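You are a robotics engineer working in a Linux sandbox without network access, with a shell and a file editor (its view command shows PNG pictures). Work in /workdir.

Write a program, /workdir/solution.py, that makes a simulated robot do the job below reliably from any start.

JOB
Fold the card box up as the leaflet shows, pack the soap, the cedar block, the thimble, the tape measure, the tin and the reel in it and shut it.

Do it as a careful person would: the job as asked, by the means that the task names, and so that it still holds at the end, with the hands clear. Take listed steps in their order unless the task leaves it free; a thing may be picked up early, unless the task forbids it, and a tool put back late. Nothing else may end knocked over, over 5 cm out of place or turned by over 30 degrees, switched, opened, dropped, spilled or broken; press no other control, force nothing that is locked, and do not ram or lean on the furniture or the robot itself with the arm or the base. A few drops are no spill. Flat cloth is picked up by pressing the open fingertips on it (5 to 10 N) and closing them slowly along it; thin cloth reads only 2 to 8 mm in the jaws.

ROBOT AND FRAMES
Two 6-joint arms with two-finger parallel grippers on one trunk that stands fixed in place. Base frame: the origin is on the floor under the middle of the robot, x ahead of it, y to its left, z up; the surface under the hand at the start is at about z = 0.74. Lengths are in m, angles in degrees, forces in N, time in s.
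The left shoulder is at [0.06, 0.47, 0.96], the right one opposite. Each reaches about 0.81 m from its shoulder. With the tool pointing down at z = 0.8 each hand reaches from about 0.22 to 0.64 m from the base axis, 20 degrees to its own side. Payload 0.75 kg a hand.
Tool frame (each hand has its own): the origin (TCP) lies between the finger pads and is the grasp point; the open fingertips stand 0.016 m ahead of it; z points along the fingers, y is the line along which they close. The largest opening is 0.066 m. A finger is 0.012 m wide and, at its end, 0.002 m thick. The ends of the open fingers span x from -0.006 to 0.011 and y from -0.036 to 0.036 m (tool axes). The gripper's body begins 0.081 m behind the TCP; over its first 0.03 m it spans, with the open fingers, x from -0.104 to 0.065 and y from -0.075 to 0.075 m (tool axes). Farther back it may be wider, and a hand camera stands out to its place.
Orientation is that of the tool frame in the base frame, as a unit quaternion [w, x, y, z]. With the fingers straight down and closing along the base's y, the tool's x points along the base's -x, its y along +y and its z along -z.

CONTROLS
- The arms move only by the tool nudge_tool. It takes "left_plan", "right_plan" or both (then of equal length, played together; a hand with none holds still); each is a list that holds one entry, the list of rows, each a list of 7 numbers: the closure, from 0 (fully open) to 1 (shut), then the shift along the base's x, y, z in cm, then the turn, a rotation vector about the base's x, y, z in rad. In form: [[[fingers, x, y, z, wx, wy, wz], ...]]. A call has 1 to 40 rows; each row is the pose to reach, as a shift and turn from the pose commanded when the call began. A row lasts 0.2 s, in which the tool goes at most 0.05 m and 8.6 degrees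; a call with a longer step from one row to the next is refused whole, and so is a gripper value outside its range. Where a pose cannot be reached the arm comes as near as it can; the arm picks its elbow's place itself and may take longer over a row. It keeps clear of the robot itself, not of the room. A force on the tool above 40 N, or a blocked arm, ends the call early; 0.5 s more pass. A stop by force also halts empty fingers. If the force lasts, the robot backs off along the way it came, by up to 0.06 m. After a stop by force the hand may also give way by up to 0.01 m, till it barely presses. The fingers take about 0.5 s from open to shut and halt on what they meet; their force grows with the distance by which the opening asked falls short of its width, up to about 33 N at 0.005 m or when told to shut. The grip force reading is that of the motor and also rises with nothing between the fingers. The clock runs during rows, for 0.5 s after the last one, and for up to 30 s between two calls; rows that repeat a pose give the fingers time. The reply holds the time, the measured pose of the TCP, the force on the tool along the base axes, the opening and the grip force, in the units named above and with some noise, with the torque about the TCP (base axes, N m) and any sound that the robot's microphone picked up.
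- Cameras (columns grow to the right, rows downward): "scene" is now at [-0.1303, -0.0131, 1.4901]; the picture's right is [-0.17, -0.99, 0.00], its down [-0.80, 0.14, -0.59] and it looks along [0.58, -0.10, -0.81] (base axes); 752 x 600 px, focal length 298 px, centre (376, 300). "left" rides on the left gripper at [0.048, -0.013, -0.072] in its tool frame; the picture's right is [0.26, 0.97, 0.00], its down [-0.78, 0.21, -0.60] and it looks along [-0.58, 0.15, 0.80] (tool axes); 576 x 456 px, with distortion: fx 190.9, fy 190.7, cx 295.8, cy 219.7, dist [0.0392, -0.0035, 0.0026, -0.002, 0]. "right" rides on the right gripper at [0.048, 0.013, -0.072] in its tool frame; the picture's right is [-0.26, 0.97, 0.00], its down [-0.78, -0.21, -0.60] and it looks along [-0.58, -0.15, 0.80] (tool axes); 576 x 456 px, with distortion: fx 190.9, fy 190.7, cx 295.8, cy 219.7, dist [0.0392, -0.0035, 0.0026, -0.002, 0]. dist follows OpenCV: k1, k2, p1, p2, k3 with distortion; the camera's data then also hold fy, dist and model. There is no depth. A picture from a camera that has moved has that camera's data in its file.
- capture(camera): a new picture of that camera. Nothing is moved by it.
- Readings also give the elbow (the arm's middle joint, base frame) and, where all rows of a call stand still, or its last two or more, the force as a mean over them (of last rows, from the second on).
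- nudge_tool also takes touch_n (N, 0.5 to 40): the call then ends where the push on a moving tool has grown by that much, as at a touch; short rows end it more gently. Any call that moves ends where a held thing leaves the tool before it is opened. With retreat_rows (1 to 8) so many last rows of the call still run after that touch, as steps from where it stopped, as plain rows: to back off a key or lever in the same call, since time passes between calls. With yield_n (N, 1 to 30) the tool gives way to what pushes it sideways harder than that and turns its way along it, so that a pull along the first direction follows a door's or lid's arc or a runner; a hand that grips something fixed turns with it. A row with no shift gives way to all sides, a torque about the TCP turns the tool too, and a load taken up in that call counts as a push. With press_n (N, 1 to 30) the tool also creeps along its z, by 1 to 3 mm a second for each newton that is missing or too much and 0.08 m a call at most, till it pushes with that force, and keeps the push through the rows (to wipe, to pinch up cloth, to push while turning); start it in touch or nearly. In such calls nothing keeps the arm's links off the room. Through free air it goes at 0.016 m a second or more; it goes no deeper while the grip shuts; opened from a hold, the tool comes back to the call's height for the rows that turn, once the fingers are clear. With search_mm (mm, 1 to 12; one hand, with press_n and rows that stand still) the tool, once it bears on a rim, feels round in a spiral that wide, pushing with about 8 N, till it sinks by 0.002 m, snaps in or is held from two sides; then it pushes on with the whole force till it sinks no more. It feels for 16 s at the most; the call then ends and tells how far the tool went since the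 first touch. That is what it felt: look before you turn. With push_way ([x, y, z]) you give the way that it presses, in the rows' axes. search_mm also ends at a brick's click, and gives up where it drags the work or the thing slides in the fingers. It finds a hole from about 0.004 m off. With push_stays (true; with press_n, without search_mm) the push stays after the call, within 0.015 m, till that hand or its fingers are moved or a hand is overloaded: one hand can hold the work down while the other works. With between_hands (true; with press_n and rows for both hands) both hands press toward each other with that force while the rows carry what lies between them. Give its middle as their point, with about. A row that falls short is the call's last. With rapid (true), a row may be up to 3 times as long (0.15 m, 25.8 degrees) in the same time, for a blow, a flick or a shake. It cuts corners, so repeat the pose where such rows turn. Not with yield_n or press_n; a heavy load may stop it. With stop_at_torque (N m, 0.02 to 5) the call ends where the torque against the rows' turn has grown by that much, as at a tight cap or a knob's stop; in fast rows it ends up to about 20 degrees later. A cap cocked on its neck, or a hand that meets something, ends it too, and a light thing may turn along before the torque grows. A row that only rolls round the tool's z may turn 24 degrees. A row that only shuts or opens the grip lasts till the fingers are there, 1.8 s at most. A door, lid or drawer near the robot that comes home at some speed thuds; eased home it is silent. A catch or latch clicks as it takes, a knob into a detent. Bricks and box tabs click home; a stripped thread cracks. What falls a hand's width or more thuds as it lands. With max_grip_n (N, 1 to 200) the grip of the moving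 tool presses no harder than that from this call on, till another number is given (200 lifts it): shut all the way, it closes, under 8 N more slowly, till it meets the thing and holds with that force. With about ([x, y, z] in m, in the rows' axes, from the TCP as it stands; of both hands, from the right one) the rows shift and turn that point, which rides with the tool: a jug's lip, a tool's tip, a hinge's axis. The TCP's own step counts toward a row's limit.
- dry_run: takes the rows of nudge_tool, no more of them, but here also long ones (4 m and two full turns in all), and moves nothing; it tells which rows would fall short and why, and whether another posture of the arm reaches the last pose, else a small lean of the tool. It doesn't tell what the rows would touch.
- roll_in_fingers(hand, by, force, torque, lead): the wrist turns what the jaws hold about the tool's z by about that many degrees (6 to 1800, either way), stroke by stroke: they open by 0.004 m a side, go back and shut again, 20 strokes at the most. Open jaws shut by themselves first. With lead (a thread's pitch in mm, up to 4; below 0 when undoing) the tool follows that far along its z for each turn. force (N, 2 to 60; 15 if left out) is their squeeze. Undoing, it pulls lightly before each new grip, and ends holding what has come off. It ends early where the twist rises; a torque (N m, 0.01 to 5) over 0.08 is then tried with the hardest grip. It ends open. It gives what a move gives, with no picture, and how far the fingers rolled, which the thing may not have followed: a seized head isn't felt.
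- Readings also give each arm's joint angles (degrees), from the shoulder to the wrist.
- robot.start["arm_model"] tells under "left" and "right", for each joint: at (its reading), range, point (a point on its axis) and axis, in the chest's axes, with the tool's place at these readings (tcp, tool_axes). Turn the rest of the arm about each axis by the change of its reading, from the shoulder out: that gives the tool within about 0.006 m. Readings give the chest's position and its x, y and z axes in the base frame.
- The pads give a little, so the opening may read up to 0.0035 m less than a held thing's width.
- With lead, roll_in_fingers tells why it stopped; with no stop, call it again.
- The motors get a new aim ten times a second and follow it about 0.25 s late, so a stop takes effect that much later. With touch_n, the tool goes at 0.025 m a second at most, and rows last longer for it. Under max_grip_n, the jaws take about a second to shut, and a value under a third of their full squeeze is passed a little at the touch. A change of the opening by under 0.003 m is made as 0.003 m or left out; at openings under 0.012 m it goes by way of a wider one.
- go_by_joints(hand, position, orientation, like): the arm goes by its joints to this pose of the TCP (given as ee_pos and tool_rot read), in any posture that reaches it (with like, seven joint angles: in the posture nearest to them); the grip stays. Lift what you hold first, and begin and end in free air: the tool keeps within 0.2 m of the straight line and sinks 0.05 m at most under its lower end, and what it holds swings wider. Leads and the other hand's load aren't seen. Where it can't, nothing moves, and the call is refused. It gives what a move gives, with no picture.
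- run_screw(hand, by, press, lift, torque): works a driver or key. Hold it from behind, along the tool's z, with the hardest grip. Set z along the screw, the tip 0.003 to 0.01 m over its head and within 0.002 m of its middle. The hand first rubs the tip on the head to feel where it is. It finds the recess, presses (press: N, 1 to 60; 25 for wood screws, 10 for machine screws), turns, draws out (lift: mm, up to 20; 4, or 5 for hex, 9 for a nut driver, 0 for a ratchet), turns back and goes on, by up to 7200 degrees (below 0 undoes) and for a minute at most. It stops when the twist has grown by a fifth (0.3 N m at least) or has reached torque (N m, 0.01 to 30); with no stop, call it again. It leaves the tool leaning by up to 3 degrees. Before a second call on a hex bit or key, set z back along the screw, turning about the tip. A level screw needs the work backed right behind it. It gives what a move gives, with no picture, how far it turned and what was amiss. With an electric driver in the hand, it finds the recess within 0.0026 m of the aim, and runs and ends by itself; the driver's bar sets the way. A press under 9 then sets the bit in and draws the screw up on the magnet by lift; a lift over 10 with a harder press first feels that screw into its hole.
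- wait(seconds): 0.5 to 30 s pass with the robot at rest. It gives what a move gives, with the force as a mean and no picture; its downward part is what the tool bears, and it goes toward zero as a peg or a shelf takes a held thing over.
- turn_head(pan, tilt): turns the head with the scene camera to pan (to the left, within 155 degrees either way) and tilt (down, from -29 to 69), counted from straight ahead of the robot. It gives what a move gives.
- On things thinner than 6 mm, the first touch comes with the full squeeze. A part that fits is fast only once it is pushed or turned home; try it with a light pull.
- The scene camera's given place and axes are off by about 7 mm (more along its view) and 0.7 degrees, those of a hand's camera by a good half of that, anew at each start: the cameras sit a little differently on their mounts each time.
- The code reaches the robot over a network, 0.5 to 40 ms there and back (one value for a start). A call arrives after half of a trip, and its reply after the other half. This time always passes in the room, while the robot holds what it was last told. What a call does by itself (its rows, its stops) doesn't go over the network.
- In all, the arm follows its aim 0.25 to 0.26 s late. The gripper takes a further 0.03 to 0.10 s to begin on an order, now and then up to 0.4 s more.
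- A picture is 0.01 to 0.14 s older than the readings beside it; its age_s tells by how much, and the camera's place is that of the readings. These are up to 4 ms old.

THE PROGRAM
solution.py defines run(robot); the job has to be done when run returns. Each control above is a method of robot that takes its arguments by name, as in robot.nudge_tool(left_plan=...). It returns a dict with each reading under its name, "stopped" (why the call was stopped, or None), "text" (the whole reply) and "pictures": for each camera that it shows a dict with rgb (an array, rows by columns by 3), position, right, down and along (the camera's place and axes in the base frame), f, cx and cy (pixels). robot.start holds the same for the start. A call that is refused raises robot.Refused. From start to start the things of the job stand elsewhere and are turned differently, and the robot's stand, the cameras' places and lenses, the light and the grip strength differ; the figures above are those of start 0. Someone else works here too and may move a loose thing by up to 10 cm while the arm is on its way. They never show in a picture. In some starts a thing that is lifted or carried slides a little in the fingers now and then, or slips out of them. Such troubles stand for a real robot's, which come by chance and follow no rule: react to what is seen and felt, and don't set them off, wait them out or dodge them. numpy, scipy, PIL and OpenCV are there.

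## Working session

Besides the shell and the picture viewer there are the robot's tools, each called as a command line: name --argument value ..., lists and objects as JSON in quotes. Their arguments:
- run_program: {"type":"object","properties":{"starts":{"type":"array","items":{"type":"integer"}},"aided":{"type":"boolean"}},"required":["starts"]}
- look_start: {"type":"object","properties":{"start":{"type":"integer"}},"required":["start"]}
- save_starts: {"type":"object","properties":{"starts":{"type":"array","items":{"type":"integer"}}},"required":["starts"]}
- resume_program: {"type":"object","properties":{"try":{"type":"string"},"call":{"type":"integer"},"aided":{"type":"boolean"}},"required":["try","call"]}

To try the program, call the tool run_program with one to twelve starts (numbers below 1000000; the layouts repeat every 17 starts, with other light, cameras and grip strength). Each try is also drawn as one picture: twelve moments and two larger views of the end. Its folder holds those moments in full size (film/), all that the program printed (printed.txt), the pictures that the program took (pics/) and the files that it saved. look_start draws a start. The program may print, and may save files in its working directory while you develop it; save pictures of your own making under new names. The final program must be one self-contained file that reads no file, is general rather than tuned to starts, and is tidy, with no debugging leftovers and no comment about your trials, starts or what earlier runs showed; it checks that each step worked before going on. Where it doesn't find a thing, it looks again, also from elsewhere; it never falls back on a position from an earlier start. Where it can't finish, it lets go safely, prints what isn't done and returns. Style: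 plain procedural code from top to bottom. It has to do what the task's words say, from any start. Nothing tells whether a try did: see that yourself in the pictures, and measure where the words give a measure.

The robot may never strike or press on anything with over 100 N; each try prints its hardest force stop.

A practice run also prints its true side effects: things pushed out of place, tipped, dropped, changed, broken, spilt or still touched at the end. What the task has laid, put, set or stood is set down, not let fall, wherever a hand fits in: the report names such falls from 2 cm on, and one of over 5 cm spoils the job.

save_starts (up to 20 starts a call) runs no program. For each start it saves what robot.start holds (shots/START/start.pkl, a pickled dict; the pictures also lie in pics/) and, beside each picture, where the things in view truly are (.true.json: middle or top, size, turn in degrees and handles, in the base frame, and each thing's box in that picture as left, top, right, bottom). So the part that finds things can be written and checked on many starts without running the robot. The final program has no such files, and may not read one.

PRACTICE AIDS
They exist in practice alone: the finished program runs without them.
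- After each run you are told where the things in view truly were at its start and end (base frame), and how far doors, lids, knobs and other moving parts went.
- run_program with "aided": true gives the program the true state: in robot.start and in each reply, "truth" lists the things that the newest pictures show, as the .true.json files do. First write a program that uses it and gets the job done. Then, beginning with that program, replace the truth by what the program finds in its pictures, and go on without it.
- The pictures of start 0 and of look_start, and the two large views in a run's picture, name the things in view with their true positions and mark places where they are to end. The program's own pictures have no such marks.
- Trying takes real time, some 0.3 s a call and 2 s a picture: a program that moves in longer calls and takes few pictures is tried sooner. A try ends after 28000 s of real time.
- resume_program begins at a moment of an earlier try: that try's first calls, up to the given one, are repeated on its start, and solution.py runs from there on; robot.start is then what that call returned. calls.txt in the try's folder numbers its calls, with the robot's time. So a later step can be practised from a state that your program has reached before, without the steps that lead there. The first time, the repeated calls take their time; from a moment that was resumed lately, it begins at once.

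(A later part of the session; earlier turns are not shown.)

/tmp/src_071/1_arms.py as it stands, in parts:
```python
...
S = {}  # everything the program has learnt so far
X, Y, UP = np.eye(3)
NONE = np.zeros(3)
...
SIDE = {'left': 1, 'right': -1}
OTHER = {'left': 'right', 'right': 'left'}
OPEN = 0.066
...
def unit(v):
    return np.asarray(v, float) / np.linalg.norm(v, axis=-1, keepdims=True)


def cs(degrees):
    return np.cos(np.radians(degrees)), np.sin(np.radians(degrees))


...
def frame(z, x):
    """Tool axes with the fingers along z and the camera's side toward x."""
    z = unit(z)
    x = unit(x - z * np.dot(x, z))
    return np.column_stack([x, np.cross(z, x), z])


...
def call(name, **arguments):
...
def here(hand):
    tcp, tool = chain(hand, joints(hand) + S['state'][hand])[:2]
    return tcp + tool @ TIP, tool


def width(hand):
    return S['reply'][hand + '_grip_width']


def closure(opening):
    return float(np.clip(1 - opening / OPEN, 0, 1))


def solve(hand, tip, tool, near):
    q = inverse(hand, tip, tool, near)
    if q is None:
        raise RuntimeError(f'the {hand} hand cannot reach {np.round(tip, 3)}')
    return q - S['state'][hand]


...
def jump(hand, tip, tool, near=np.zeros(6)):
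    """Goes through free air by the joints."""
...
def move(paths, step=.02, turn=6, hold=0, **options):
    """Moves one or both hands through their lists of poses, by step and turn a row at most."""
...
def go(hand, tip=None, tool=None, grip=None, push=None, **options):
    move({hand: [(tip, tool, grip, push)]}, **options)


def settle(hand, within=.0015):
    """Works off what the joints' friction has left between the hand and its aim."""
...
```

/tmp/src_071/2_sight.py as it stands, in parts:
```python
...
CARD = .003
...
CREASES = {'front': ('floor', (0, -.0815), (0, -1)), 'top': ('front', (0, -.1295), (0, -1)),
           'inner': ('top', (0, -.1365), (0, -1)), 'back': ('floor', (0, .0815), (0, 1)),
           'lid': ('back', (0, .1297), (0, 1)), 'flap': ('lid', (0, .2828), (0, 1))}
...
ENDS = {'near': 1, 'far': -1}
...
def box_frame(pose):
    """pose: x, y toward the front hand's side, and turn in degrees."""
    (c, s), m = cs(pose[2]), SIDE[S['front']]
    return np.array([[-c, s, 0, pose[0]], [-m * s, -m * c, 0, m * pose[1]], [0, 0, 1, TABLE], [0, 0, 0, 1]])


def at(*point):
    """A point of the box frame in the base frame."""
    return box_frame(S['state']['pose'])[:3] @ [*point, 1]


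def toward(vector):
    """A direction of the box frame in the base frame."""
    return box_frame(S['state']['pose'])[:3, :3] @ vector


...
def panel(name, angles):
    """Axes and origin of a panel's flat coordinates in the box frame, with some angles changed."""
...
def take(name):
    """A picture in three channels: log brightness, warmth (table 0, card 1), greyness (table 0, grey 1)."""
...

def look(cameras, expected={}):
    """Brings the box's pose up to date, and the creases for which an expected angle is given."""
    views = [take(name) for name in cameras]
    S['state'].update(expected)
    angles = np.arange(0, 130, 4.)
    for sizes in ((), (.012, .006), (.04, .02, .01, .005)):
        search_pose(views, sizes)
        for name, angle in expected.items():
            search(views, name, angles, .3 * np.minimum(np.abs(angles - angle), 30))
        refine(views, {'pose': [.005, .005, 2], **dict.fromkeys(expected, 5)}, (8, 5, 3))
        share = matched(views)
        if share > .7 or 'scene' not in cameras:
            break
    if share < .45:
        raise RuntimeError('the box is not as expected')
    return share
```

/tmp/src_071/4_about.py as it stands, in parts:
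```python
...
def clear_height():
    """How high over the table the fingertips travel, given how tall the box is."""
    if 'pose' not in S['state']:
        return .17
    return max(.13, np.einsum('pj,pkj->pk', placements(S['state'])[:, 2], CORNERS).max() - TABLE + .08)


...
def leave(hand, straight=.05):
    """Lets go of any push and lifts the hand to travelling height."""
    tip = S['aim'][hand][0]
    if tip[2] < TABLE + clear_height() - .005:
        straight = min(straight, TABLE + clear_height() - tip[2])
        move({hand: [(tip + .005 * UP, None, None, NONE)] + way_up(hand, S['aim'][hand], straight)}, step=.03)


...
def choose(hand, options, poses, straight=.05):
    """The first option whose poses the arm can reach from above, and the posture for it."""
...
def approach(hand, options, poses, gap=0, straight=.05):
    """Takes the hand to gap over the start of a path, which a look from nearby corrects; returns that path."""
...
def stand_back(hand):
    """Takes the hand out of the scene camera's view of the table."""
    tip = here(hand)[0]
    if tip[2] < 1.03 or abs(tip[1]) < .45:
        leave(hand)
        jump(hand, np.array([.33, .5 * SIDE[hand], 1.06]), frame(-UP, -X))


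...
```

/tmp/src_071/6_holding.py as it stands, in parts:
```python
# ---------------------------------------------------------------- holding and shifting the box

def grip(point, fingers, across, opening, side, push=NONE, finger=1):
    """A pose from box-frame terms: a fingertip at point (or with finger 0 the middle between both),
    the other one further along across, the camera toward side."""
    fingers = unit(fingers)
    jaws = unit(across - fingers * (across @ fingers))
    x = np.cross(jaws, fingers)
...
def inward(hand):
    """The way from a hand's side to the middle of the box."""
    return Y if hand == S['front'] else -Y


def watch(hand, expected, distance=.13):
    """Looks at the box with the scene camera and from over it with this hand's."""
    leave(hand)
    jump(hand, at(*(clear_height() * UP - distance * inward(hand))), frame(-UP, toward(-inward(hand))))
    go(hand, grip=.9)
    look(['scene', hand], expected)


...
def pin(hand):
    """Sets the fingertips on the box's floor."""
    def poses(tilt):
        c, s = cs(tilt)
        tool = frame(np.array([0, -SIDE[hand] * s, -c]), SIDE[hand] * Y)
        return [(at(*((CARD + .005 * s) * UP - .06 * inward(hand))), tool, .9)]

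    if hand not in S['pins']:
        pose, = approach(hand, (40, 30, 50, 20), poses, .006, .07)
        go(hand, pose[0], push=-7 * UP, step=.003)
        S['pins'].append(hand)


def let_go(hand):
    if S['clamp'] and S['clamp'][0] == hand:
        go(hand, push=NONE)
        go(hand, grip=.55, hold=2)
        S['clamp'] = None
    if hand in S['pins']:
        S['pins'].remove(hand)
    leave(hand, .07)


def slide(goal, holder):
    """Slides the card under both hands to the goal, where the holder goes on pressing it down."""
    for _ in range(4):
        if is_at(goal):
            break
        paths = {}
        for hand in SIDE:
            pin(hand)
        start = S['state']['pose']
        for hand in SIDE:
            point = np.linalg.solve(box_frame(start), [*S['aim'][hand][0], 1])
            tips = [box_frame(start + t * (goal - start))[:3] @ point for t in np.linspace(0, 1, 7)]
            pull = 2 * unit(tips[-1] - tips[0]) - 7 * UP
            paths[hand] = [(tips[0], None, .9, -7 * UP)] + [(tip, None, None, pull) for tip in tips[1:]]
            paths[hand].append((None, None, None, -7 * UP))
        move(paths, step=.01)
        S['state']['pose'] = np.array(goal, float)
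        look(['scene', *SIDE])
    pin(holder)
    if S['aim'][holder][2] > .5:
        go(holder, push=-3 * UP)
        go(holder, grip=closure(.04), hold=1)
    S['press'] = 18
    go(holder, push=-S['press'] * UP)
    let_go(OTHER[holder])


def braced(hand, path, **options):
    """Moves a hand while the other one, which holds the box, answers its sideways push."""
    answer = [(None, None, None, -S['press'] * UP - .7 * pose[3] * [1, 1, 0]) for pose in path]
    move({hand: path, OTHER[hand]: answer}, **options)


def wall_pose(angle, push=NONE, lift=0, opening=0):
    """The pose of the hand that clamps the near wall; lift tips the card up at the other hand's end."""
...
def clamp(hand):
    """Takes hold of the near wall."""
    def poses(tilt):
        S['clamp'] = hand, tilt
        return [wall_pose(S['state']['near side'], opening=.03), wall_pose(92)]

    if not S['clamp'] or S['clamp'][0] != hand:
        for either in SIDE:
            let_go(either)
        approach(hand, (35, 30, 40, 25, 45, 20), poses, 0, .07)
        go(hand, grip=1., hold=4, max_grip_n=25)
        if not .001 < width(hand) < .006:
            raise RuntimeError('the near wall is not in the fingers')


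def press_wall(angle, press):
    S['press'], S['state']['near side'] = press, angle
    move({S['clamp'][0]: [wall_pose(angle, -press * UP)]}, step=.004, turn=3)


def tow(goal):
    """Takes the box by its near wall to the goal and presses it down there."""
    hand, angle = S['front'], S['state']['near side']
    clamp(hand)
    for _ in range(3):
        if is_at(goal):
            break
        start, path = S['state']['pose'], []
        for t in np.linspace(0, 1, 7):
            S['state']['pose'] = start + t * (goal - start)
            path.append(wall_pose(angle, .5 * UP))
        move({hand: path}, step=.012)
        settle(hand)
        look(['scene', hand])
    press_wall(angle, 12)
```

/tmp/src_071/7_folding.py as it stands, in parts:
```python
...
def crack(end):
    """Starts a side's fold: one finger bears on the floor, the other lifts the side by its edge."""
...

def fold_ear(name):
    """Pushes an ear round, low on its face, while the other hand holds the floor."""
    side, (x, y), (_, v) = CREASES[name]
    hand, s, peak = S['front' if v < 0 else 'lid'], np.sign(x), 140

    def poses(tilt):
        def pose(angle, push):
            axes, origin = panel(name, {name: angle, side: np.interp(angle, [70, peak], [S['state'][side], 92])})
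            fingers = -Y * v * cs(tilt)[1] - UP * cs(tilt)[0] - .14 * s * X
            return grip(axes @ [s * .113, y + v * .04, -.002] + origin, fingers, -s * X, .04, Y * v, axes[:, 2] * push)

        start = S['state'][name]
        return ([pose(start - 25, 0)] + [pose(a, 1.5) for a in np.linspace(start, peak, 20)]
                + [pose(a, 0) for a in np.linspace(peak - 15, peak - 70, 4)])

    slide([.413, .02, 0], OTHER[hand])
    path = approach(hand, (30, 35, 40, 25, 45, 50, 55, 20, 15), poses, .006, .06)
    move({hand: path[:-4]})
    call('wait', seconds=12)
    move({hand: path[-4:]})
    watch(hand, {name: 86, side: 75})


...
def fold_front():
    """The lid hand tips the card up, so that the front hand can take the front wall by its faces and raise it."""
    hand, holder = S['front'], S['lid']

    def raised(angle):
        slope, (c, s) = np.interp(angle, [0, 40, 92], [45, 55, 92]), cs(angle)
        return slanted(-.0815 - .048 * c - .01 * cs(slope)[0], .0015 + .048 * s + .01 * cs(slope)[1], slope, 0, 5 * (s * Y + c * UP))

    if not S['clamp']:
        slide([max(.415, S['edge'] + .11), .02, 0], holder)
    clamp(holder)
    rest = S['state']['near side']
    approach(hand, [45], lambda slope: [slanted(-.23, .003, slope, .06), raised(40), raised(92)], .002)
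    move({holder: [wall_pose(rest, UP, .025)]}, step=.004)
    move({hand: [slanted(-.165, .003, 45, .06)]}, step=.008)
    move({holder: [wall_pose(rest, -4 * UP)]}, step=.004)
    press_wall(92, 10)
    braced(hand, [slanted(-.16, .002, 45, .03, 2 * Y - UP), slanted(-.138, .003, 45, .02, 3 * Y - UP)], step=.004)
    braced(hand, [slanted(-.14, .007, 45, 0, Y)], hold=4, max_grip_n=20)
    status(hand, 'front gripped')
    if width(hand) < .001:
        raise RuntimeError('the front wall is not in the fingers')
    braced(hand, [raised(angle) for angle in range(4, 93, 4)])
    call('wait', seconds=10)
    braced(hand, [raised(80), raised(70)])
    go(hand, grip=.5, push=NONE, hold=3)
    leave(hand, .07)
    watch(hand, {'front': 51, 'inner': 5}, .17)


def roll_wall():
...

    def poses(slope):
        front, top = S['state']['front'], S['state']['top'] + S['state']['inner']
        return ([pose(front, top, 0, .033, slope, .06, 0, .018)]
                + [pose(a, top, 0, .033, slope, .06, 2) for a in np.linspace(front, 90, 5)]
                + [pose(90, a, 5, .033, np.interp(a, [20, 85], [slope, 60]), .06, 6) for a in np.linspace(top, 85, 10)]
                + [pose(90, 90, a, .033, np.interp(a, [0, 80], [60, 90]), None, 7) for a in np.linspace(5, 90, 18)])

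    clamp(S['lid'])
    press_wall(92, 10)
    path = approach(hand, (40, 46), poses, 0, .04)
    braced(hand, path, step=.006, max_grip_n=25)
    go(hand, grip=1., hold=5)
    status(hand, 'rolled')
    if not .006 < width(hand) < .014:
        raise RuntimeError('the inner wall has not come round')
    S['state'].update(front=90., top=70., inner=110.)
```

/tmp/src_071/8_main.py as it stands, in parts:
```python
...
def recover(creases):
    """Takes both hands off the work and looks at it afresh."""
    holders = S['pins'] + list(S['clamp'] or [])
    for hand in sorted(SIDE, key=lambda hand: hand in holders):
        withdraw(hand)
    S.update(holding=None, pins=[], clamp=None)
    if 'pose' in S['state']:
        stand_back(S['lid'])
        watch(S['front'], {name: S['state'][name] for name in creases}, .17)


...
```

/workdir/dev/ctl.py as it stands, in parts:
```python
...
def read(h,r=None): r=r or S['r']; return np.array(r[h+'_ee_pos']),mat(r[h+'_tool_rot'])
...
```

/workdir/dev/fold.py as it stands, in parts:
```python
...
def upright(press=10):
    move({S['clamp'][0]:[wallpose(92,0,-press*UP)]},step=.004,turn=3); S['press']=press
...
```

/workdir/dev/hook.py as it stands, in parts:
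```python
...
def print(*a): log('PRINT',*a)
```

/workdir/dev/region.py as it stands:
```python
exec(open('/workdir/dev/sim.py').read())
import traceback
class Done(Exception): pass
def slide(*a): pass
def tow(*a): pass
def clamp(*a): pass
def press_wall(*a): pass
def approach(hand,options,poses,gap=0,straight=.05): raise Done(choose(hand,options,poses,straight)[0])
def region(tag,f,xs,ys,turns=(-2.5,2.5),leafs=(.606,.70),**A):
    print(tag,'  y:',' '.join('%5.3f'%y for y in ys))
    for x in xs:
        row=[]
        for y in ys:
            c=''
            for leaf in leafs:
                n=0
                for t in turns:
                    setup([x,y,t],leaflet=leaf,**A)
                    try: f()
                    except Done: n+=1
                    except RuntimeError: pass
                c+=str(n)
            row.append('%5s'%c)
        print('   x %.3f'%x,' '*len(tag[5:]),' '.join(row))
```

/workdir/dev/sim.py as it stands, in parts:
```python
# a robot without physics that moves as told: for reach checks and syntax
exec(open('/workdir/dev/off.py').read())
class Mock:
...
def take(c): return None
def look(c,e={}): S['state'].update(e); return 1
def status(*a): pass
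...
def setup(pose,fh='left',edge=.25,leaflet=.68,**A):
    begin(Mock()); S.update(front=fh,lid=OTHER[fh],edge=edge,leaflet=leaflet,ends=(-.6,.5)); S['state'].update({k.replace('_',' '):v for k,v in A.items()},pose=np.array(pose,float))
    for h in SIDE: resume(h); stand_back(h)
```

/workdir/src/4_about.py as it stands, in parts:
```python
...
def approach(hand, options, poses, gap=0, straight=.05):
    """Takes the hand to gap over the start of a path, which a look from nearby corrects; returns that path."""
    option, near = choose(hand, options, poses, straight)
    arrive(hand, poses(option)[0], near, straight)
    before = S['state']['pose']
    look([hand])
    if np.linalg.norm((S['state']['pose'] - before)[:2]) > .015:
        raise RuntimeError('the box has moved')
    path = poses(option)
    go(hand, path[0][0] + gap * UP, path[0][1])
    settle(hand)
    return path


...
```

```bash
cd /workdir; python3 - <<'E'
import re
p='src/2_sight.py'; s=open(p).read()
s=s.replace('''def look(cameras, expected={}):
    """Brings the box's pose up to date, and the creases for which an expected angle is given."""
    views = [take(name) for name in cameras]
    S['state'].update(expected)
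''','''def look(hands, creases=()):
    """Brings the box's pose and these creases up to date, with the scene camera and these hands' cameras."""
    views = [take(name) for name in ('scene', *hands)]
    expected = {name: S['state'][name] for name in creases}
''').replace("if share > .7 or 'scene' not in cameras:","if share > .7:")
open(p,'w').write(s)

p='src/6_holding.py'; s=open(p).read()
a=s.index('def watch('); b=s.index('def braced(')
s=s[:a]+'''def watch(*creases):
    """Measures creases, with a hand's camera over the first of them."""
    first = creases[0] if creases else 'front'
    y = VANTAGES[first.removeprefix('near ').removeprefix('far ')]
    x = CREASES[first][1][0] if first.endswith('side') else 0
    hand = S['lid'] if y > 0 else S['front']
    leave(hand)
    jump(hand, at(x, y, clear_height()), frame(-UP, toward(-inward(hand))))
    go(hand, grip=.9)
    look([hand], creases)


def is_at(goal):
    return np.all(np.abs(S['state']['pose'] - goal) < [.007, .015, 3])


def pin(hand, distance, tilts, opening, press):
    """Presses the fingertips on the flat card, this far from the middle of the floor."""
    def poses(tilt):
        c, s = cs(tilt)
        tool = frame(np.array([0, -SIDE[hand] * s, -c]), SIDE[hand] * Y)
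        return [(at(*((CARD + .005 * s) * UP - distance * inward(hand))), tool, closure(opening))]

    if S['pins'].get(hand) != distance:
        let_go(hand)
        pose, = approach(hand, tilts, poses, .006, .07)
        go(hand, pose[0], push=-press * UP, step=.003)
        S['pins'][hand], S['press'] = distance, press


def let_go(hand):
    if S['clamp'] and S['clamp'][0] == hand:
        go(hand, push=NONE)
        go(hand, grip=.55, hold=2)
        S['clamp'] = None
    S['pins'].pop(hand, None)
    leave(hand, .07)


def slide(goal):
    """Slides the card under both hands' fingertips to the goal."""
    for _ in range(4):
        if is_at(goal):
            break
        for hand, distance in ((S['front'], .11), (S['lid'], .17)):
            pin(hand, distance, (25, 15, 35, 45), .007, 7)
        start, paths = S['state']['pose'], {}
        for hand in SIDE:
            point = np.linalg.solve(box_frame(start), [*S['aim'][hand][0], 1])
            tips = [box_frame(start + t * (goal - start))[:3] @ point for t in np.linspace(0, 1, 7)]
            pull = 2 * unit(tips[-1] - tips[0]) - 7 * UP
            paths[hand] = [(tip, None, None, pull) for tip in tips[1:]] + [(None, None, None, -7 * UP)]
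        move(paths, step=.01)
        S['state']['pose'] = np.array(goal, float)
        look(SIDE)


def hold_floor(hand):
    let_go(OTHER[hand])
    pin(hand, .06, (40, 30, 50, 20), .04, 18)


'''+s[b:]
s=s.replace('''# ---------------------------------------------------------------- holding and shifting the box

''','''# ---------------------------------------------------------------- holding and shifting the box

# from where along the box's y a hand's camera measures each kind of crease
VANTAGES = {'side': -.13, 'front ear': -.13, 'back ear': .13, 'front': -.17, 'back': .28, 'wing': .28, 'flap': .28}


''')
s=s.replace("return [wall_pose(S['state']['near side'], opening=.03), wall_pose(92)]","return [wall_pose(max(78, S['state']['near side']), opening=.036), wall_pose(92)]")
s=s.replace("look(['scene', hand])","look([hand])")
s=s.replace("""            raise RuntimeError('the near wall is not in the fingers')
""","""            raise RuntimeError('the near wall is not in the fingers')
        S['state']['near side'] = max(78, S['state']['near side'])
""")
open(p,'w').write(s)

p='src/7_folding.py'; s=open(p).read()
a=s.index('    def poses(tilt):\n        options.append'); b=s.index('def fold_ear(')
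s=s[:a]+'''    def poses(tilt):
        return [pose(tilt, -5, OPEN, .062, .006, 3), pose(tilt, -5, OPEN, .065, .006, 2), pose(tilt, 13, .06, .06, .003, 0)]

    tilt = choose(hand, (0, 3, 6, 9, 12), poses)[0]
    move({hand: approach(hand, [tilt], poses, .008)[:2]}, step=.002)
    inset = (at(*(.145 * out)) - here(hand)[0]) @ toward(out) + OPEN / 2
    move({hand: [pose(tilt, -2, OPEN, inset, .003, 18)]}, step=.002, turn=2)
    go(hand, grip=1., hold=4, max_grip_n=11)
    span, lifted = width(hand), False
    for roll, dwell in ((6.5, 5), (9.5, 12)):
        tip, tool, _, push = pose(tilt, roll, span, inset, .003, 18)
        go(hand, tip, tool, 1., push, turn=2)
        call('wait', seconds=dwell)
        status(hand, 'crack %s' % roll)
        if span < .05 or width(hand) < span - .005:
            break
        lifted = True
    go(hand, grip=closure(width(hand) + .006), hold=1)
    leave(hand)
    return lifted


def sweep(end):
    """Gets a fingertip under a side's edge and folds it well past upright."""
    hand, out, name, peak = S['front'], ENDS[end] * X, end + ' side', 134
    start = max(0, S['state'][name] - 20)

    def pose(tilt, angle, radius, push):
        (c, s), (upright, lean) = cs(np.interp(angle, [40, 90], [-18, 0])), cs(tilt)
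        point = out * (.0965 + radius * cs(angle)[0]) - .04 * Y + UP * (radius * cs(angle)[1] + .005 * lean + .0005)
        return grip(point, (out * s - UP * c) * upright + Y * lean, -out * c - UP * s, .03, -Y, push)

    def pushing(tilt, angle):
        c, s = cs(angle)
        push = np.interp(angle, [0, 15, 45], [.8, 2.5, 4.1]) * (UP * c - out * s) - np.interp(angle, [0, 25, 60], [7, 5, 0]) * out
        return pose(tilt, angle, np.interp(angle, [15, 50], [.0445, .0415]), push)

    def poses(tilt):
        return ([pose(tilt, start, .0545, -UP), pose(tilt, start, .0445, -3 * out), pose(tilt, start, .0445, -7 * out)]
                + [pushing(tilt, angle) for angle in np.linspace(start, peak, 34)])

    tilt = choose(hand, range(0, 50, 5), poses)[0]
    path = approach(hand, [tilt], poses, .006)
    braced(hand, path[:3], step=.003)
    braced(hand, path[3:])
    S['state'][name] = peak - 8
    look(SIDE)
    finger = here(hand)[0] + .015 * toward(out) - at(*(.0965 * out))
    lag = peak - np.degrees(np.arctan2(finger[2] - .005 * cs(tilt)[1], finger @ toward(out)))
    status(hand, 'lag %.0f' % lag)
    tip, tool, grip_, push = pushing(tilt, peak)
    braced(hand, [(tip, tool, grip_, push * np.clip(1 + lag / 16, 1, 2))])
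    call('wait', seconds=14)
    status(hand, 'peak')
    braced(hand, [pose(tilt, peak - 20, .0415, push / 3), pose(tilt, peak / 2, .0445, NONE)])
    S['state'][name] = 78


def fold_side(end):
    name = end + ' side'
    slide([max(.448, S['edge'] + .16) if end == 'near' else max(.352, S['edge'] + .05), .06, 0])
    hold_floor(S['lid'])
    if S['state'][name] > 8 or crack(end):
        sweep(end)
        watch(name)


'''+s[b:]
s=s.replace("    slide([.413, .02, 0], OTHER[hand])\n","    slide([.413, .02, 0])\n    hold_floor(OTHER[hand])\n")
s=s.replace("    watch(hand, {name: 86, side: 75})","    S['state'][name] = 86\n    watch(name, side)")
s=s.replace("slide([max(.415, S['edge'] + .11), .02, 0], holder)","slide([max(.415, S['edge'] + .11), .02, 0])")
s=s.replace("    watch(hand, {'front': 51, 'inner': 5}, .17)","    S['state'].update(front=51, inner=5)\n    watch('front', 'inner')")
a=s.index("    def poses(slope):\n        front, top = S['state']['front']")
s=s[:a]+'''    def poses(slope):
        front, top, inner = (S['state'][name] for name in ('front', 'top', 'inner'))
        if top + inner > 70:
            lead, start = [pose(front, top, inner, .033, slope + 35, OPEN, 0, .018)], 25
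        else:
            lead, start = [pose(front, top + inner, 0, .033, slope, .06, 0, .018)], 5
            lead += [pose(a, top + inner, 0, .033, slope, .06, 2) for a in np.linspace(front, 90, 5)]
            lead += [pose(90, a, 5, .033, np.interp(a, [20, 85], [slope, 60]), .06, 6) for a in np.linspace(top + inner, 85, 10)]
        return lead + [pose(90, 90, a, .033, np.interp(a, [0, 80], [60, 90]), None, 7) for a in np.linspace(start, 90, 18)]

    clamp(S['lid'])
    press_wall(92, 10)
    path = approach(hand, (40, 46), poses, 0, .04)
    S['state'].update(front=52, top=37, inner=66)
    braced(hand, path, step=.006, max_grip_n=25)
    go(hand, grip=1., hold=5)
    status(hand, 'rolled')
    if not .006 < width(hand) < .014:
        raise RuntimeError('the inner wall has not come round')
    if seat_tabs():
        S['state'].update({name: 90 for name in ('front', 'near side', 'far side', 'near front ear', 'far front ear')}, top=82, inner=98)
    go(hand, grip=.4, push=NONE, hold=3)
    leave(hand, .07)
    watch('front', 'inner')
'''
open(p,'w').write(s)

p='src/8_main.py'; s=open(p).read()
s=s.replace("pins=[]","pins={}").replace("holders = S['pins'] + list(S['clamp'] or [])","holders = [*S['pins'], *(S['clamp'] or [])]")
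s=s.replace('''        stand_back(S['lid'])
        watch(S['front'], {name: S['state'][name] for name in creases}, .17)
''','''        for hand in SIDE:
            stand_back(hand)
        watch(*creases)
''')
open(p,'w').write(s)
E
git -C /workdir status >/dev/null 2>&1 || echo nogit
mv src/8_main.py src/9_main.py
cat > src/8_lid.py <<'E'
# ---------------------------------------------------------------- folding: lid, wings and flap

def raise_lid():
    """The front hand tips the card up, so that the lid hand can get under the flap and raise back wall and lid."""
    hand, holder = S['lid'], S['front']

    def pose(back, lid, reach, slope):
        (axes, origin), (c, s) = panel('lid', {'back': back, 'lid': lid}), cs(slope)
        return grip(axes @ [0, reach, 0] + origin + .002 * UP, -Y * c - UP * s, UP * c - Y * s, .06, X)

    def poses(slope):
        return ([pose(start, 0, .36, slope), pose(start, 0, .303, slope)]
                + [pose(a, 0, np.interp(a, [0, 30], [.303, .28]), slope) for a in np.linspace(start + 3, 90, 30)]
                + [pose(90, a, .28, slope) for a in (8, 16, 24, 32, 14)]
                + [pose(a, 12, .28, slope) for a in np.linspace(85, 40, 8)] + [pose(38, 10, .36, slope)])

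    start = max(0, S['state']['back'] - 6)
    tow([max(.41, S['edge'] + .11), .085, 0])
    path = approach(hand, (45, 40, 50), poses, .002)
    move({holder: [wall_pose(90, UP, .04 * (start < 5))]}, step=.004)
    move({hand: path[1:2]}, step=.008)
    press_wall(90, 12)
    move({hand: path[2:-10]})
    call('wait', seconds=10)
    move({hand: path[-10:]})
    S['state'].update(back=44, lid=14)
    watch('back', 'lid')


def bend_wing(name):
    """Takes a wing by its faces and turns it in."""
    hand, s, start, peak = S['lid'], np.sign(CREASES[name][1][0]), S['state'][name], 150

    def poses(option):
        side, lean, more = option

        def pose(angle, opening=0, back_off=0, more=more):
            axes, origin = panel(name, {name: angle, 'back': S['state']['back'] + more * min(1, (angle - start) / 40)})
            c, t = cs(np.interp(angle, [0, 110], [lean, 32]))
            fingers = -axes[:, 1] * c - s * axes[:, 0] * t
            point = axes @ [s * .1207, .248, CARD / 2] + origin - back_off * fingers
            return grip(point, fingers, axes[:, 2], opening, side * s * axes[:, 0], NONE, 0)

        return ([pose(start, .04, .05), pose(start, .04), pose(start)] + [pose(a) for a in np.linspace(start, peak, 21)]
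                + [pose(a) for a in np.linspace(peak, .62 * peak, 6)] + [pose(.62 * peak, .04, d, 0) for d in (0, .06)])

    tow(WING_PLACES[name])
    path = approach(hand, [(c, l, m) for m in (15, 25, 0) for l in (10, 20, 0) for c in (-1, 1)], poses, 0, .03)
    take_panel(path[1], path[2])
    move({hand: path[3:24]})
    call('wait', seconds=12)
    move({hand: path[24:30]})
    move({hand: path[30:31]}, hold=2)
    move({hand: path[31:]})
    S['state'][name] = 86
    watch(name, 'back', 'lid')


def take_panel(around, shut):
    hand = S['lid']
    move({hand: [around]})
    settle(hand)
    move({hand: [shut]}, hold=3, max_grip_n=200)
    status(hand, 'panel taken')
    if not .0008 < width(hand) < .006:
        raise RuntimeError('the panel is not in the fingers')


def squeeze_wing(name):
    """Squeezes a bent wing flat on the lid, so that it stays leaning inward."""
    hand, s, start, peak = S['lid'], np.sign(CREASES[name][1][0]), S['state'][name], 172

    def poses(option):
        side, lean = option
        axes, origin = panel('lid', {})

        def pose(angle, gap=0, back_off=0):
            c, t = cs((180 - angle) / 2)
            middle = -s * X * c + axes[:, 2] * t
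            fingers = -axes[:, 1] * cs(lean)[0] + middle * cs(lean)[1]
            point = axes @ [s * .0917, .24, CARD / 2] + origin + .022 * c * middle - back_off * fingers
            return grip(point, fingers, s * X * t + axes[:, 2] * c, .054 * t + .003 * c + gap, side * middle, 2.5 * middle * (gap == 0), 0)

        return ([pose(start, .024, .07), pose(start, .024), pose(start)] + [pose(a) for a in np.linspace(start, peak, 15)]
                + [pose(a) for a in np.linspace(peak, 100, 5)] + [pose(100, .028), pose(100, .028, .07)])

    tow(SQUEEZE_PLACES[name])
    path = approach(hand, [(c, l) for l in (28, 25, 31, 23, 35, 20, 40, 12) for c in (-1, 1)], poses, 0, .03)
    move({hand: path[1:2]})
    settle(hand)
    move({hand: path[2:18]}, max_grip_n=200)
    call('wait', seconds=12)
    status(hand, 'squeezed')
    move({hand: path[18:]})
    S['state'][name] = 97
    watch(name, 'back', 'lid')


def bend_flap():
    """Takes the flap by its faces and turns it in."""
    hand, start, peak = S['lid'], S['state']['flap'], 108

    def poses(option):
        side, lean, less = option

        def pose(angle, opening=0, back_off=0, less=less):
            lowered = less * np.clip((angle - start - 20) / 80, 0, 1)
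            axes, origin = panel('flap', {'flap': angle, 'back': S['state']['back'] - .6 * lowered, 'lid': S['state']['lid'] - .4 * lowered})
            c, s = cs(lean)
            fingers = -axes[:, 1] * c - X * s
            point = axes @ [.02, .2968, CARD / 2] + origin - back_off * fingers
            return grip(point, fingers, axes[:, 2], opening, side * (axes[:, 1] * s - X * c), NONE, 0)

        return ([pose(start, .04, .04), pose(start, .04), pose(start)] + [pose(a) for a in np.linspace(start, peak, 15)]
                + [pose(a) for a in np.linspace(peak, .6 * peak, 6)] + [pose(.6 * peak, .05, d, 0) for d in (0, .05)])

    tow(FLAP_PLACE)
    path = approach(hand, [(c, l, m) for m in (35, 45, 55, 25) for l in (20, 10, 30, 0, 40, -10, -20) for c in (-1, 1)], poses, 0, .03)
    take_panel(path[1], path[2])
    move({hand: path[3:18]})
    call('wait', seconds=12)
    move({hand: path[18:24]})
    move({hand: path[24:25]}, hold=2)
    move({hand: path[25:]})
    S['state']['flap'] = 60
    watch('flap', 'back', 'lid')


def squeeze_flap():
    """Raises the lid in the fork of the fingers and squeezes the bent flap toward it."""
    hand, peak = S['lid'], 166
    back, start = S['state']['back'], S['state']['flap']

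    def poses(lean):
        def pose(back, angle, gap=0, back_off=0, tilt=30):
            axes, origin = panel('lid', {'back': back})
            along, face = axes[:, 1], axes[:, 2]
            (c, s), (u, v) = cs(min(tilt, (180 - angle) / 2)), cs(angle)
            span = (.03 * v - .0015 * u + .0015) / c
            fingers = (face * s - along * c) * cs(lean)[0] - X * cs(lean)[1]
            point = axes @ [.02, .2828 + min(.03 * u + .0015 * v - span * s, -.008), 0] + origin
            return grip(point - back_off * (fingers + .3 * face), fingers, along * s + face * c, span + gap, X)

        return ([pose(back, start, .03, d, 20) for d in (.07, .02, 0)]
                + [pose(a, start, .03, 0, np.interp(a, [back, 70], [20, 45])) for a in np.linspace(back, 70, 7)]
                + [pose(70, a, 0, 0, np.interp(a, [70, 120], [45, 30])) for a in np.linspace(start, peak, 15)]
                + [pose(70, a) for a in np.linspace(peak, 100, 5)]
                + [pose(a, 100, .03) for a in (70, 60, 50, 40)] + [pose(35, 100, .03, .06)])

    tow(FLAP_PLACE)
    path = approach(hand, (0, 10, 20, -10), poses, 0, .1)
    move({hand: path[1:25]}, max_grip_n=200)
    call('wait', seconds=12)
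    status(hand, 'squeezed')
    move({hand: path[25:]})
    leave(hand, .1)
    S['state']['flap'] = 92
    watch('flap', 'back', 'lid')


E
grep -n "lid\b.*(\|wing" runs/05[0-9]*/log.txt | grep -v "^.*look" | head -5; for r in 050 052 059; do echo == $r; grep -h "chose\|lid up\|wing \|flap \|carried" runs/$r*/log.txt | cut -c1-170 | head -24; done
```

```text
nogit
runs/050_start7/log.txt:17:360 wing | front 90; top 80; inner 99; back 59; lid 16; nS 91; nW 41; nBE 88; fS 89?; fBE 85? | 0.3968 0.0299 164.3 0.742 0
runs/050_start7/log.txt:19:363 wing | front 90; top 80; inner 99; back 58; lid 18; nS 91; nW 94; nBE 88; fS 89; fBE 87 | 0.3969 0.0298 164.4 0.742 0
runs/050_start7/log.txt:21:366 wing | front 90; top 80; inner 99; back 57; lid 17; flap -26; nS 91; nW 144; nBE 88; fS 89; fBE 87? | 0.3970 0.0297 164.5 0.741 0
runs/050_start7/log.txt:22:374 near wing | front 90; top 80; inner 99; back 43; lid 12; flap -13; nS 91; nW 86; nBE 87; fS 89; fBE 87? | 0.3988 0.0309 165.2 0.742 0
runs/050_start7/log.txt:27:386 wing | front 90; top 80; inner 99; back 43?; lid 15; flap -13; nS 91; nW 86?; nBE 88; fS 89?; fW 42; fBE 87? | 0.3994 0.0313 166.1 0.743 1
== 050
   chose 35
323 carried | front 90; top 80; inner 99; nS 92; nBE 87; fS 89; fBE 85 | 0.4103 0.0844 -179.8 0.742 0
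341 lid up | front 90; top 80; inner 99; back 44; lid 14; nS 91; nBE 88; fS 89?; fBE 85? | 0.4061 0.0861 -178.7 0.742 0
   chose (-1, 20, 15)
360 wing | front 90; top 80; inner 99; back 59; lid 16; nS 91; nW 41; nBE 88; fS 89?; fBE 85? | 0.3968 0.0299 164.3 0.742 0
363 wing | front 90; top 80; inner 99; back 58; lid 18; nS 91; nW 94; nBE 88; fS 89; fBE 87 | 0.3969 0.0298 164.4 0.742 0
366 wing | front 90; top 80; inner 99; back 57; lid 17; flap -26; nS 91; nW 144; nBE 88; fS 89; fBE 87? | 0.3970 0.0297 164.5 0.741 0
374 near wing | front 90; top 80; inner 99; back 43; lid 12; flap -13; nS 91; nW 86; nBE 87; fS 89; fBE 87? | 0.3988 0.0309 165.2 0.742 0
   chose (-1, 10, 15)
383 gripped | front 90; top 80; inner 99; back 43; lid 12; flap -13; nS 91; nW 86?; nBE 87; fS 89?; fBE 87? | 0.3988 0.0304 165.1 0.741 0
386 wing | front 90; top 80; inner 99; back 43?; lid 15; flap -13; nS 91; nW 86?; nBE 88; fS 89?; fW 42; fBE 87? | 0.3994 0.0313 166.1 0.743 1
389 wing | front 90; top 80; inner 99; back 55; lid 19; flap -12; nS 91; nW 86?; nBE 88; fS 89?; fW 97; fBE 86 | 0.3970 0.0293 164.4 0.742 0
392 wing | front 90; top 80; inner 99; back 52; lid 17; flap -26; nS 91; nW 86; nBE 88; fS 89?; fW 146; fBE 86 | 0.3988 0.0321 166.0 0.744 1
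400 far wing | front 90; top 80; inner 99; back 43; lid 11; flap -13; nS 91; nW 86?; nBE 88; fS 89; fW 87; fFE 90; fBE 86? | 0.3987 0.0318 165.8 0.742 0
== 052
   chose 0
431 raised | front 90; top 80; inner 99; back 64; lid 20; flap 60; nS 91; nW 86; nBE 89; fS 89?; fW 87?; fFE 90?; fBE 86? | 0.3979 0.0310 165.2 0.742 0
434 flap | front 90; top 80; inner 99; back 64; lid 22; flap 66; nS 91; nW 86; nBE 89; fS 89; fW 87?; fFE 90?; fBE 86? | 0.3979 0.0309 165.2 0.741 0
437 flap | front 90; top 80; inner 99; back 62; lid 24; flap 84; nS 91; nW 86; nBE 88; fS 89?; fW 87?; fFE 90?; fBE 86? | 0.3979 0.0310 165.2 0.741 0
440 flap | front 90; top 80; inner 99; back 59; lid 29; flap 100; nS 91; nW 86; nBE 88; fS 89?; fW 87?; fFE 90?; fBE 86? | 0.3979 0.0310 165.3 0.741 0
443 flap | front 90; top 80; inner 99; back 56; lid 34; flap 123; nS 91; nW 86; nBE 88; fS 89?; fW 87?; fFE 90?; fBE 86? | 0.3979 0.0310 165.2 0.741 0
446 flap | front 90; top 80; inner 99; back 55; lid 34; flap 154; nS 91; nW 86; nFE 90; nBE 88?; fS 89?; fW 87?; fFE 90?; fBE 86? | 0.3979 0.0310 165.2 0.741 0
452 flap folded | front 90; top 80; inner 99; back 24; lid 34?; flap 92; nS 91; nW 86?; nFE 90; nBE 87; fS 89; fW 87?; fFE 90?; fBE 85 | 0.3979 0.0311 165.2 0.742 0
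MARK flap 452
458  | front 90; top 80; inner 99; back 22; lid 34?; flap 92; nS 91; nW 86?; nFE 90; nBE 87; fS 89; fW 87?; fFE 90?; fBE 85 | 0.3976 0.0290 165.6 0.741 0
   chose 45
   chose ((25, 40, 70), 1)
473 back up | front 90; top 80; inner 99; back 21; lid 15; flap 92?; nS 91; nW 86; nFE 90?; nBE 86; fS 89; fW 87?; fFE 90?; fBE 85 | 0.4015 0.0360 165.9 0.763 15
476 shut | front 90; top 80; inner 99; back 21; lid 15; flap 92?; nS 91; nW 86; nFE 90?; nBE 86; fS 89; fW 87?; fFE 90?; fBE 85 | 0.4015 0.0360 165.9 0.763 15
479 shut | front 90; top 80; inner 99; back 21; lid 15; flap 92?; nS 91; nW 86; nFE 90?; nBE 86; fS 89; fW 87?; fFE 90?; fBE 85 | 0.4015 0.0360 165.9 0.763 15
482 shut | front 90; top 80; inner 99; back 21; lid 15; flap 92?; nS 91; nW 86; nFE 90?; nBE 86; fS 89; fW 87?; fFE 90?; fBE 85 | 0.4016 0.0359 165.8 0.763 15
485 shut | front 90; top 80; inner 99; back 21; lid 15; flap 92?; nS 91; nW 86; nFE 90?; nBE 86; fS 89; fW 87?; fFE 90?; fBE 85 | 0.4016 0.0359 165.8 0.763 15
488 shut | front 90; top 80; inner 99; back 21; lid 15; flap 92?; nS 91; nW 86; nFE 90?; nBE 86; fS 89; fW 87?; fFE 90?; fBE 85 | 0.4018 0.0357 165.7 0.763 15
491 shut | front 90; top 80; inner 99; back 21; lid 15; flap 92?; nS 91; nW 86; nFE 90?; nBE 86; fS 89; fW 87?; fFE 90?; fBE 85 | 0.4018 0.0357 165.7 0.763 15
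494 shut | front 90; top 80; inner 99; back 21; lid 15; flap 92?; nS 91; nW 86; nFE 90?; nBE 86; fS 89; fW 87?; fFE 90?; fBE 85 | 0.4018 0.0357 165.7 0.763 16
497 press | front 90; top 80; inner 99; back 21; lid 15; flap 92?; nS 91; nW 86; nFE 90?; nBE 86; fS 89; fW 87?; fFE 90?; fBE 85 | 0.4019 0.0357 165.6 0.763 16
500 press | front 90; top 80; inner 99; back 21; lid 15; flap 92?; nS 91; nW 86; nFE 90?; nBE 86; fS 89; fW 87?; fFE 90?; fBE 85 | 0.4018 0.0357 165.7 0.763 16
505 shut | front 90; top 80; inner 99; back 21; lid 15; flap 92?; nS 91; nW 86?; nFE 90?; nBE 86; fS 89; fW 87?; fFE 90?; fBE 85 | 0.4019 0.0359 165.7 0.763 16
511 end | front 90; top 80; inner 99; back 23; lid 15; flap 92?; nS 91; nW 86?; nFE 90?; nBE 86; fS 89; fW 87?; fFE 90?; fBE 85 | 0.4032 0.0399 165.7 0.741 0
== 059
478  | front 90; top 80; inner 99; back 45; lid 13?; flap -13; nS 91; nW 92?; nBE 88; fS 89?; fW 89; fFE 90?; fBE 85? | 0.4052 0.0320 163.7 0.741 0
   chose (-1, 28, 0)
489 gripped | front 90; top 80; inner 99; back 46; lid 13; flap -13; nS 91; nW 92?; nBE 88; fS 89?; fW 91; fFE 90?; fBE 85? | 0.4055 0.0328 163.9 0.742 0
492 wing | front 90; top 80; inner 99; back 47; lid 13; flap -13; nS 91; nW 92?; nBE 88; fS 89?; fW 102; fFE 90?; fBE 85? | 0.4048 0.0320 163.2 0.742 0
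495 wing | front 90; top 80; inner 99; back 46; lid 14; flap -13; nS 91; nW 92?; nBE 88; fS 89?; fW 110; fFE 90?; fBE 85? | 0.4039 0.0313 162.7 0.742 0
498 wing | front 90; top 80; inner 99; back 46; lid 14; flap -13; nS 91; nW 92?; nBE 88; fS 89?; fW 126; fFE 90?; fBE 85? | 0.4035 0.0308 162.3 0.742 0
501 wing | front 90; top 80; inner 99; back 46; lid 14; flap -13; nS 91; nW 92?; nBE 88; fS 89?; fW 143; fFE 90?; fBE 85? | 0.4031 0.0304 162.2 0.742 0
504 wing | front 90; top 80; inner 99; back 46?; lid 13; flap -13; nS 92; nW 92?; nBE 88; fS 89?; fW 169; fFE 90?; fBE 85? | 0.4028 0.0307 162.2 0.744 2
510 far wing | front 90; top 80; inner 99; back 45; lid 13?; flap -13; nS 92; nW 92?; nBE 88; fS 89?; fW 95; fFE 90?; fBE 85? | 0.4026 0.0320 162.9 0.742 1
517  | front 90; top 80; inner 99; back 45; lid 13?; flap -13; nS 91; nW 92?; nBE 88; fS 89?; fW 95; fFE 90?; fBE 85? | 0.4321 0.0302 164.6 0.742 0
   chose (-1, 35, 0)
523 gripped | front 90; top 80; inner 99; back 46; lid 13; flap -13; nS 91; nW 102; nBE 88; fS 89?; fW 95?; fFE 90?; fBE 85? | 0.4321 0.0305 164.8 0.742 0
526 wing | front 90; top 80; inner 99; back 46; lid 13; flap -13; nS 91; nW 109; nBE 88; fS 89?; fW 95?; fFE 90?; fBE 85? | 0.4321 0.0306 164.7 0.742 0
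529 wing | front 90; top 80; inner 99; back 47; lid 13; flap -13; nS 91; nW 120; nBE 88; fS 89?; fW 95?; fFE 90?; fBE 85? | 0.4327 0.0309 165.0 0.741 0
532 wing | front 90; top 80; inner 99; back 46; lid 13; flap -13; nS 91; nW 132; nBE 88; fS 89?; fW 95?; fFE 90?; fBE 85? | 0.4337 0.0319 165.6 0.741 0
535 wing | front 90; top 80; inner 99; back 46; lid 12; flap -13; nS 91; nW 148; nBE 88; fS 89?; fW 95?; fFE 90?; fBE 85? | 0.4339 0.0320 165.8 0.741 0
538 wing | front 90; top 80; inner 99; back 44; lid 12; flap -13; nS 91; nW 164; nBE 88; fS 89?; fW 95?; fFE 90?; fBE 85? | 0.4341 0.0327 166.0 0.741 0
544 near wing | front 90; top 80; inner 99; back 45; lid 12; flap -13; nS 91; nW 99; nBE 88; fS 89?; fW 95?; fFE 90?; fBE 85? | 0.4342 0.0329 166.2 0.742 0
553  | front 90; top 80; inner 99; back 44; lid 12; flap -13; nS 91; nW 99; nBE 87; fS 89?; fW 95?; fFE 90?; fBE 85? | 0.4060 0.0300 169.9 0.742 0
   chose (-1, 10, 35)
561 gripped | front 90; top 80; inner 99; back 45; lid 13; flap -13; nS 91; nW 99; nBE 87; fS 89?; fW 95?; fFE 90?; fBE 85? | 0.4057 0.0300 169.8 0.742 0
564 flap | front 90; top 80; inner 99; back 38; lid 14; flap 18; nS 91; nW 99; nBE 87; fS 89?; fW 95?; fFE 90?; fBE 85? | 0.4050 0.0291 169.4 0.742 0
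567 flap | front 90; top 80; inner 99; back 22; lid 14; flap 59; nS 91; nW 99; nBE 87; fS 89; fW 95; fFE 90?; fBE 85? | 0.4050 0.0292 169.5 0.742 0
570 flap | front 90; top 80; inner 99; back 12; lid 13; flap 103; nS 91; nW 99; nBE 87; fS 89; fW 95; fFE 90?; fBE 85? | 0.4052 0.0297 169.6 0.742 0
```

```bash
cd /workdir; python3 - <<'E'
p='src/7_folding.py'; s=open(p).read()
s=s.replace('''    finger = here(hand)[0] + .015 * toward(out) - at(*(.0965 * out))
''','''    tip, tool, opening, push = pushing(tilt, peak)
    braced(hand, [(tip, tool, opening, push)])
    finger = here(hand)[0] - at(*(.0815 * out))
''').replace('''    tip, tool, grip_, push = pushing(tilt, peak)
    braced(hand, [(tip, tool, grip_, push''','''    braced(hand, [(tip, tool, opening, push''').replace("pose(tilt, peak - 20, .0415, push / 3)","pose(tilt, peak - 20, .0415, -out)")
open(p,'w').write(s)
p='src/2_sight.py'; s=open(p).read(); s=s.replace("np.arange(0, 130, 4.)","np.arange(-16, 130, 4.)"); open(p,'w').write(s)
p='dev/off.py'; s=open(p).read(); s=s.replace("[1-8]_","[1-9]_"); open(p,'w').write(s)
p='dev/sim.py'; s=open(p).read(); s=s.replace("def look(c,e={}): S['state'].update(e); return 1","def look(c,e=()): return 1"); open(p,'w').write(s)
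E
cat > /tmp/r2.py <<'E'
exec(open('/workdir/dev/region.py').read())
WING_PLACES=SQUEEZE_PLACES={'near wing':0,'far wing':0}; FLAP_PLACE=0
def reg(tag,f,xs,ys,turns,leaf=.66,**A):
    print(tag,'turns',turns,' y',ys)
    for x in xs:
        row=[]
        for y in ys:
            c=''
            for t in turns:
                setup([x,y,t],leaflet=leaf,front=90,top=82,inner=98,near_side=90,far_side=90,**A)
                try: f()
                except Done: c+='#'
                except RuntimeError: c+='.'
            row.append(c)
        print('   x %.3f'%x,'  '.join(row))
xs=(.37,.39,.41,.43,.45,.47); ys=(-.03,0,.03,.06); T=(-30,-24,-18,-12,-6,0,6)
k=sys.argv[1]
if k=='a':
    reg('lid',raise_lid,xs,(.03,.06,.085,.11),T)
    for w in('near','far'): reg(w+' bend',lambda:bend_wing(w+' wing'),xs,ys,T,back=44,lid=14)
    reg('flap2',squeeze_flap,xs,ys,T,back=28,lid=14,flap=60)
else:
    for w in('near','far'): reg(w+' squeeze',lambda:squeeze_wing(w+' wing'),xs,ys,T,back=44,lid=13,near_wing=86,far_wing=86)
    reg('flap',bend_flap,xs,ys,T,back=44,lid=13,flap=-8)
E
(OMP_NUM_THREADS=1 python3 /tmp/r2.py a > /tmp/ra.txt 2>&1 &  OMP_NUM_THREADS=1 python3 /tmp/r2.py b > /tmp/rb.txt 2>&1; wait); cat /tmp/ra.txt /tmp/rb.txt
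```

```text
lid turns (-30, -24, -18, -12, -6, 0, 6)  y (0.03, 0.06, 0.085, 0.11)
   x 0.370 ...####  ...####  ...####  ...####
   x 0.390 ...####  ...####  ...####  ...####
   x 0.410 ..#####  ..#####  ..#####  ..#####
   x 0.430 ..#####  ..#####  ..#####  ..#####
   x 0.450 .######  .######  .######  ..####.
   x 0.470 .######  .######  .#####.  .####..
near bend turns (-30, -24, -18, -12, -6, 0, 6)  y (-0.03, 0, 0.03, 0.06)
   x 0.370 #######  #######  #######  #######
   x 0.390 #######  #######  #######  #######
   x 0.410 #######  #######  #######  #######
   x 0.430 #######  #######  #######  #######
   x 0.450 #######  #######  #######  #######
   x 0.470 #######  #######  #####.#  ######.
far bend turns (-30, -24, -18, -12, -6, 0, 6)  y (-0.03, 0, 0.03, 0.06)
   x 0.370 #######  #######  #######  #######
   x 0.390 #######  #######  #######  ######.
   x 0.410 #######  #######  ######.  ######.
   x 0.430 ######.  ######.  ######.  #####..
   x 0.450 #####..  #####..  #####..  ####...
   x 0.470 ####...  ####...  ####...  ###....
flap2 turns (-30, -24, -18, -12, -6, 0, 6)  y (-0.03, 0, 0.03, 0.06)
   x 0.370 .######  .######  #######  .######
   x 0.390 #######  #######  #######  #######
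   x 0.410 #######  #######  #######  #######
   x 0.430 #######  #######  #######  #######
   x 0.450 #######  #######  #######  #######
   x 0.470 #######  #######  #######  #######
near squeeze turns (-30, -24, -18, -12, -6, 0, 6)  y (-0.03, 0, 0.03, 0.06)
   x 0.370 ###.###  ###..##  ###..##  ####.##
   x 0.390 ###.###  ###.###  ###..##  ####.##
   x 0.410 ###.###  ###.###  ###.###  ###..##
   x 0.430 ###.###  ###.###  ###.###  #######
   x 0.450 #######  ###.###  ###.###  ###.###
   x 0.470 ##.####  #######  ###.###  ###.###
far squeeze turns (-30, -24, -18, -12, -6, 0, 6)  y (-0.03, 0, 0.03, 0.06)
   x 0.370 #######  #######  #######  #######
   x 0.390 #######  #######  #######  #######
   x 0.410 #######  #######  #######  #######
   x 0.430 #######  #######  #######  #######
   x 0.450 #######  #######  #######  #######
   x 0.470 ######.  ######.  ######.  ######.
flap turns (-30, -24, -18, -12, -6, 0, 6)  y (-0.03, 0, 0.03, 0.06)
   x 0.370 #######  #######  #######  .######
   x 0.390 #######  #######  #######  .######
   x 0.410 #######  #######  #######  .######
   x 0.430 #######  #######  #######  .######
   x 0.450 #######  #######  #######  .######
   x 0.470 #######  #######  #######  .######
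```

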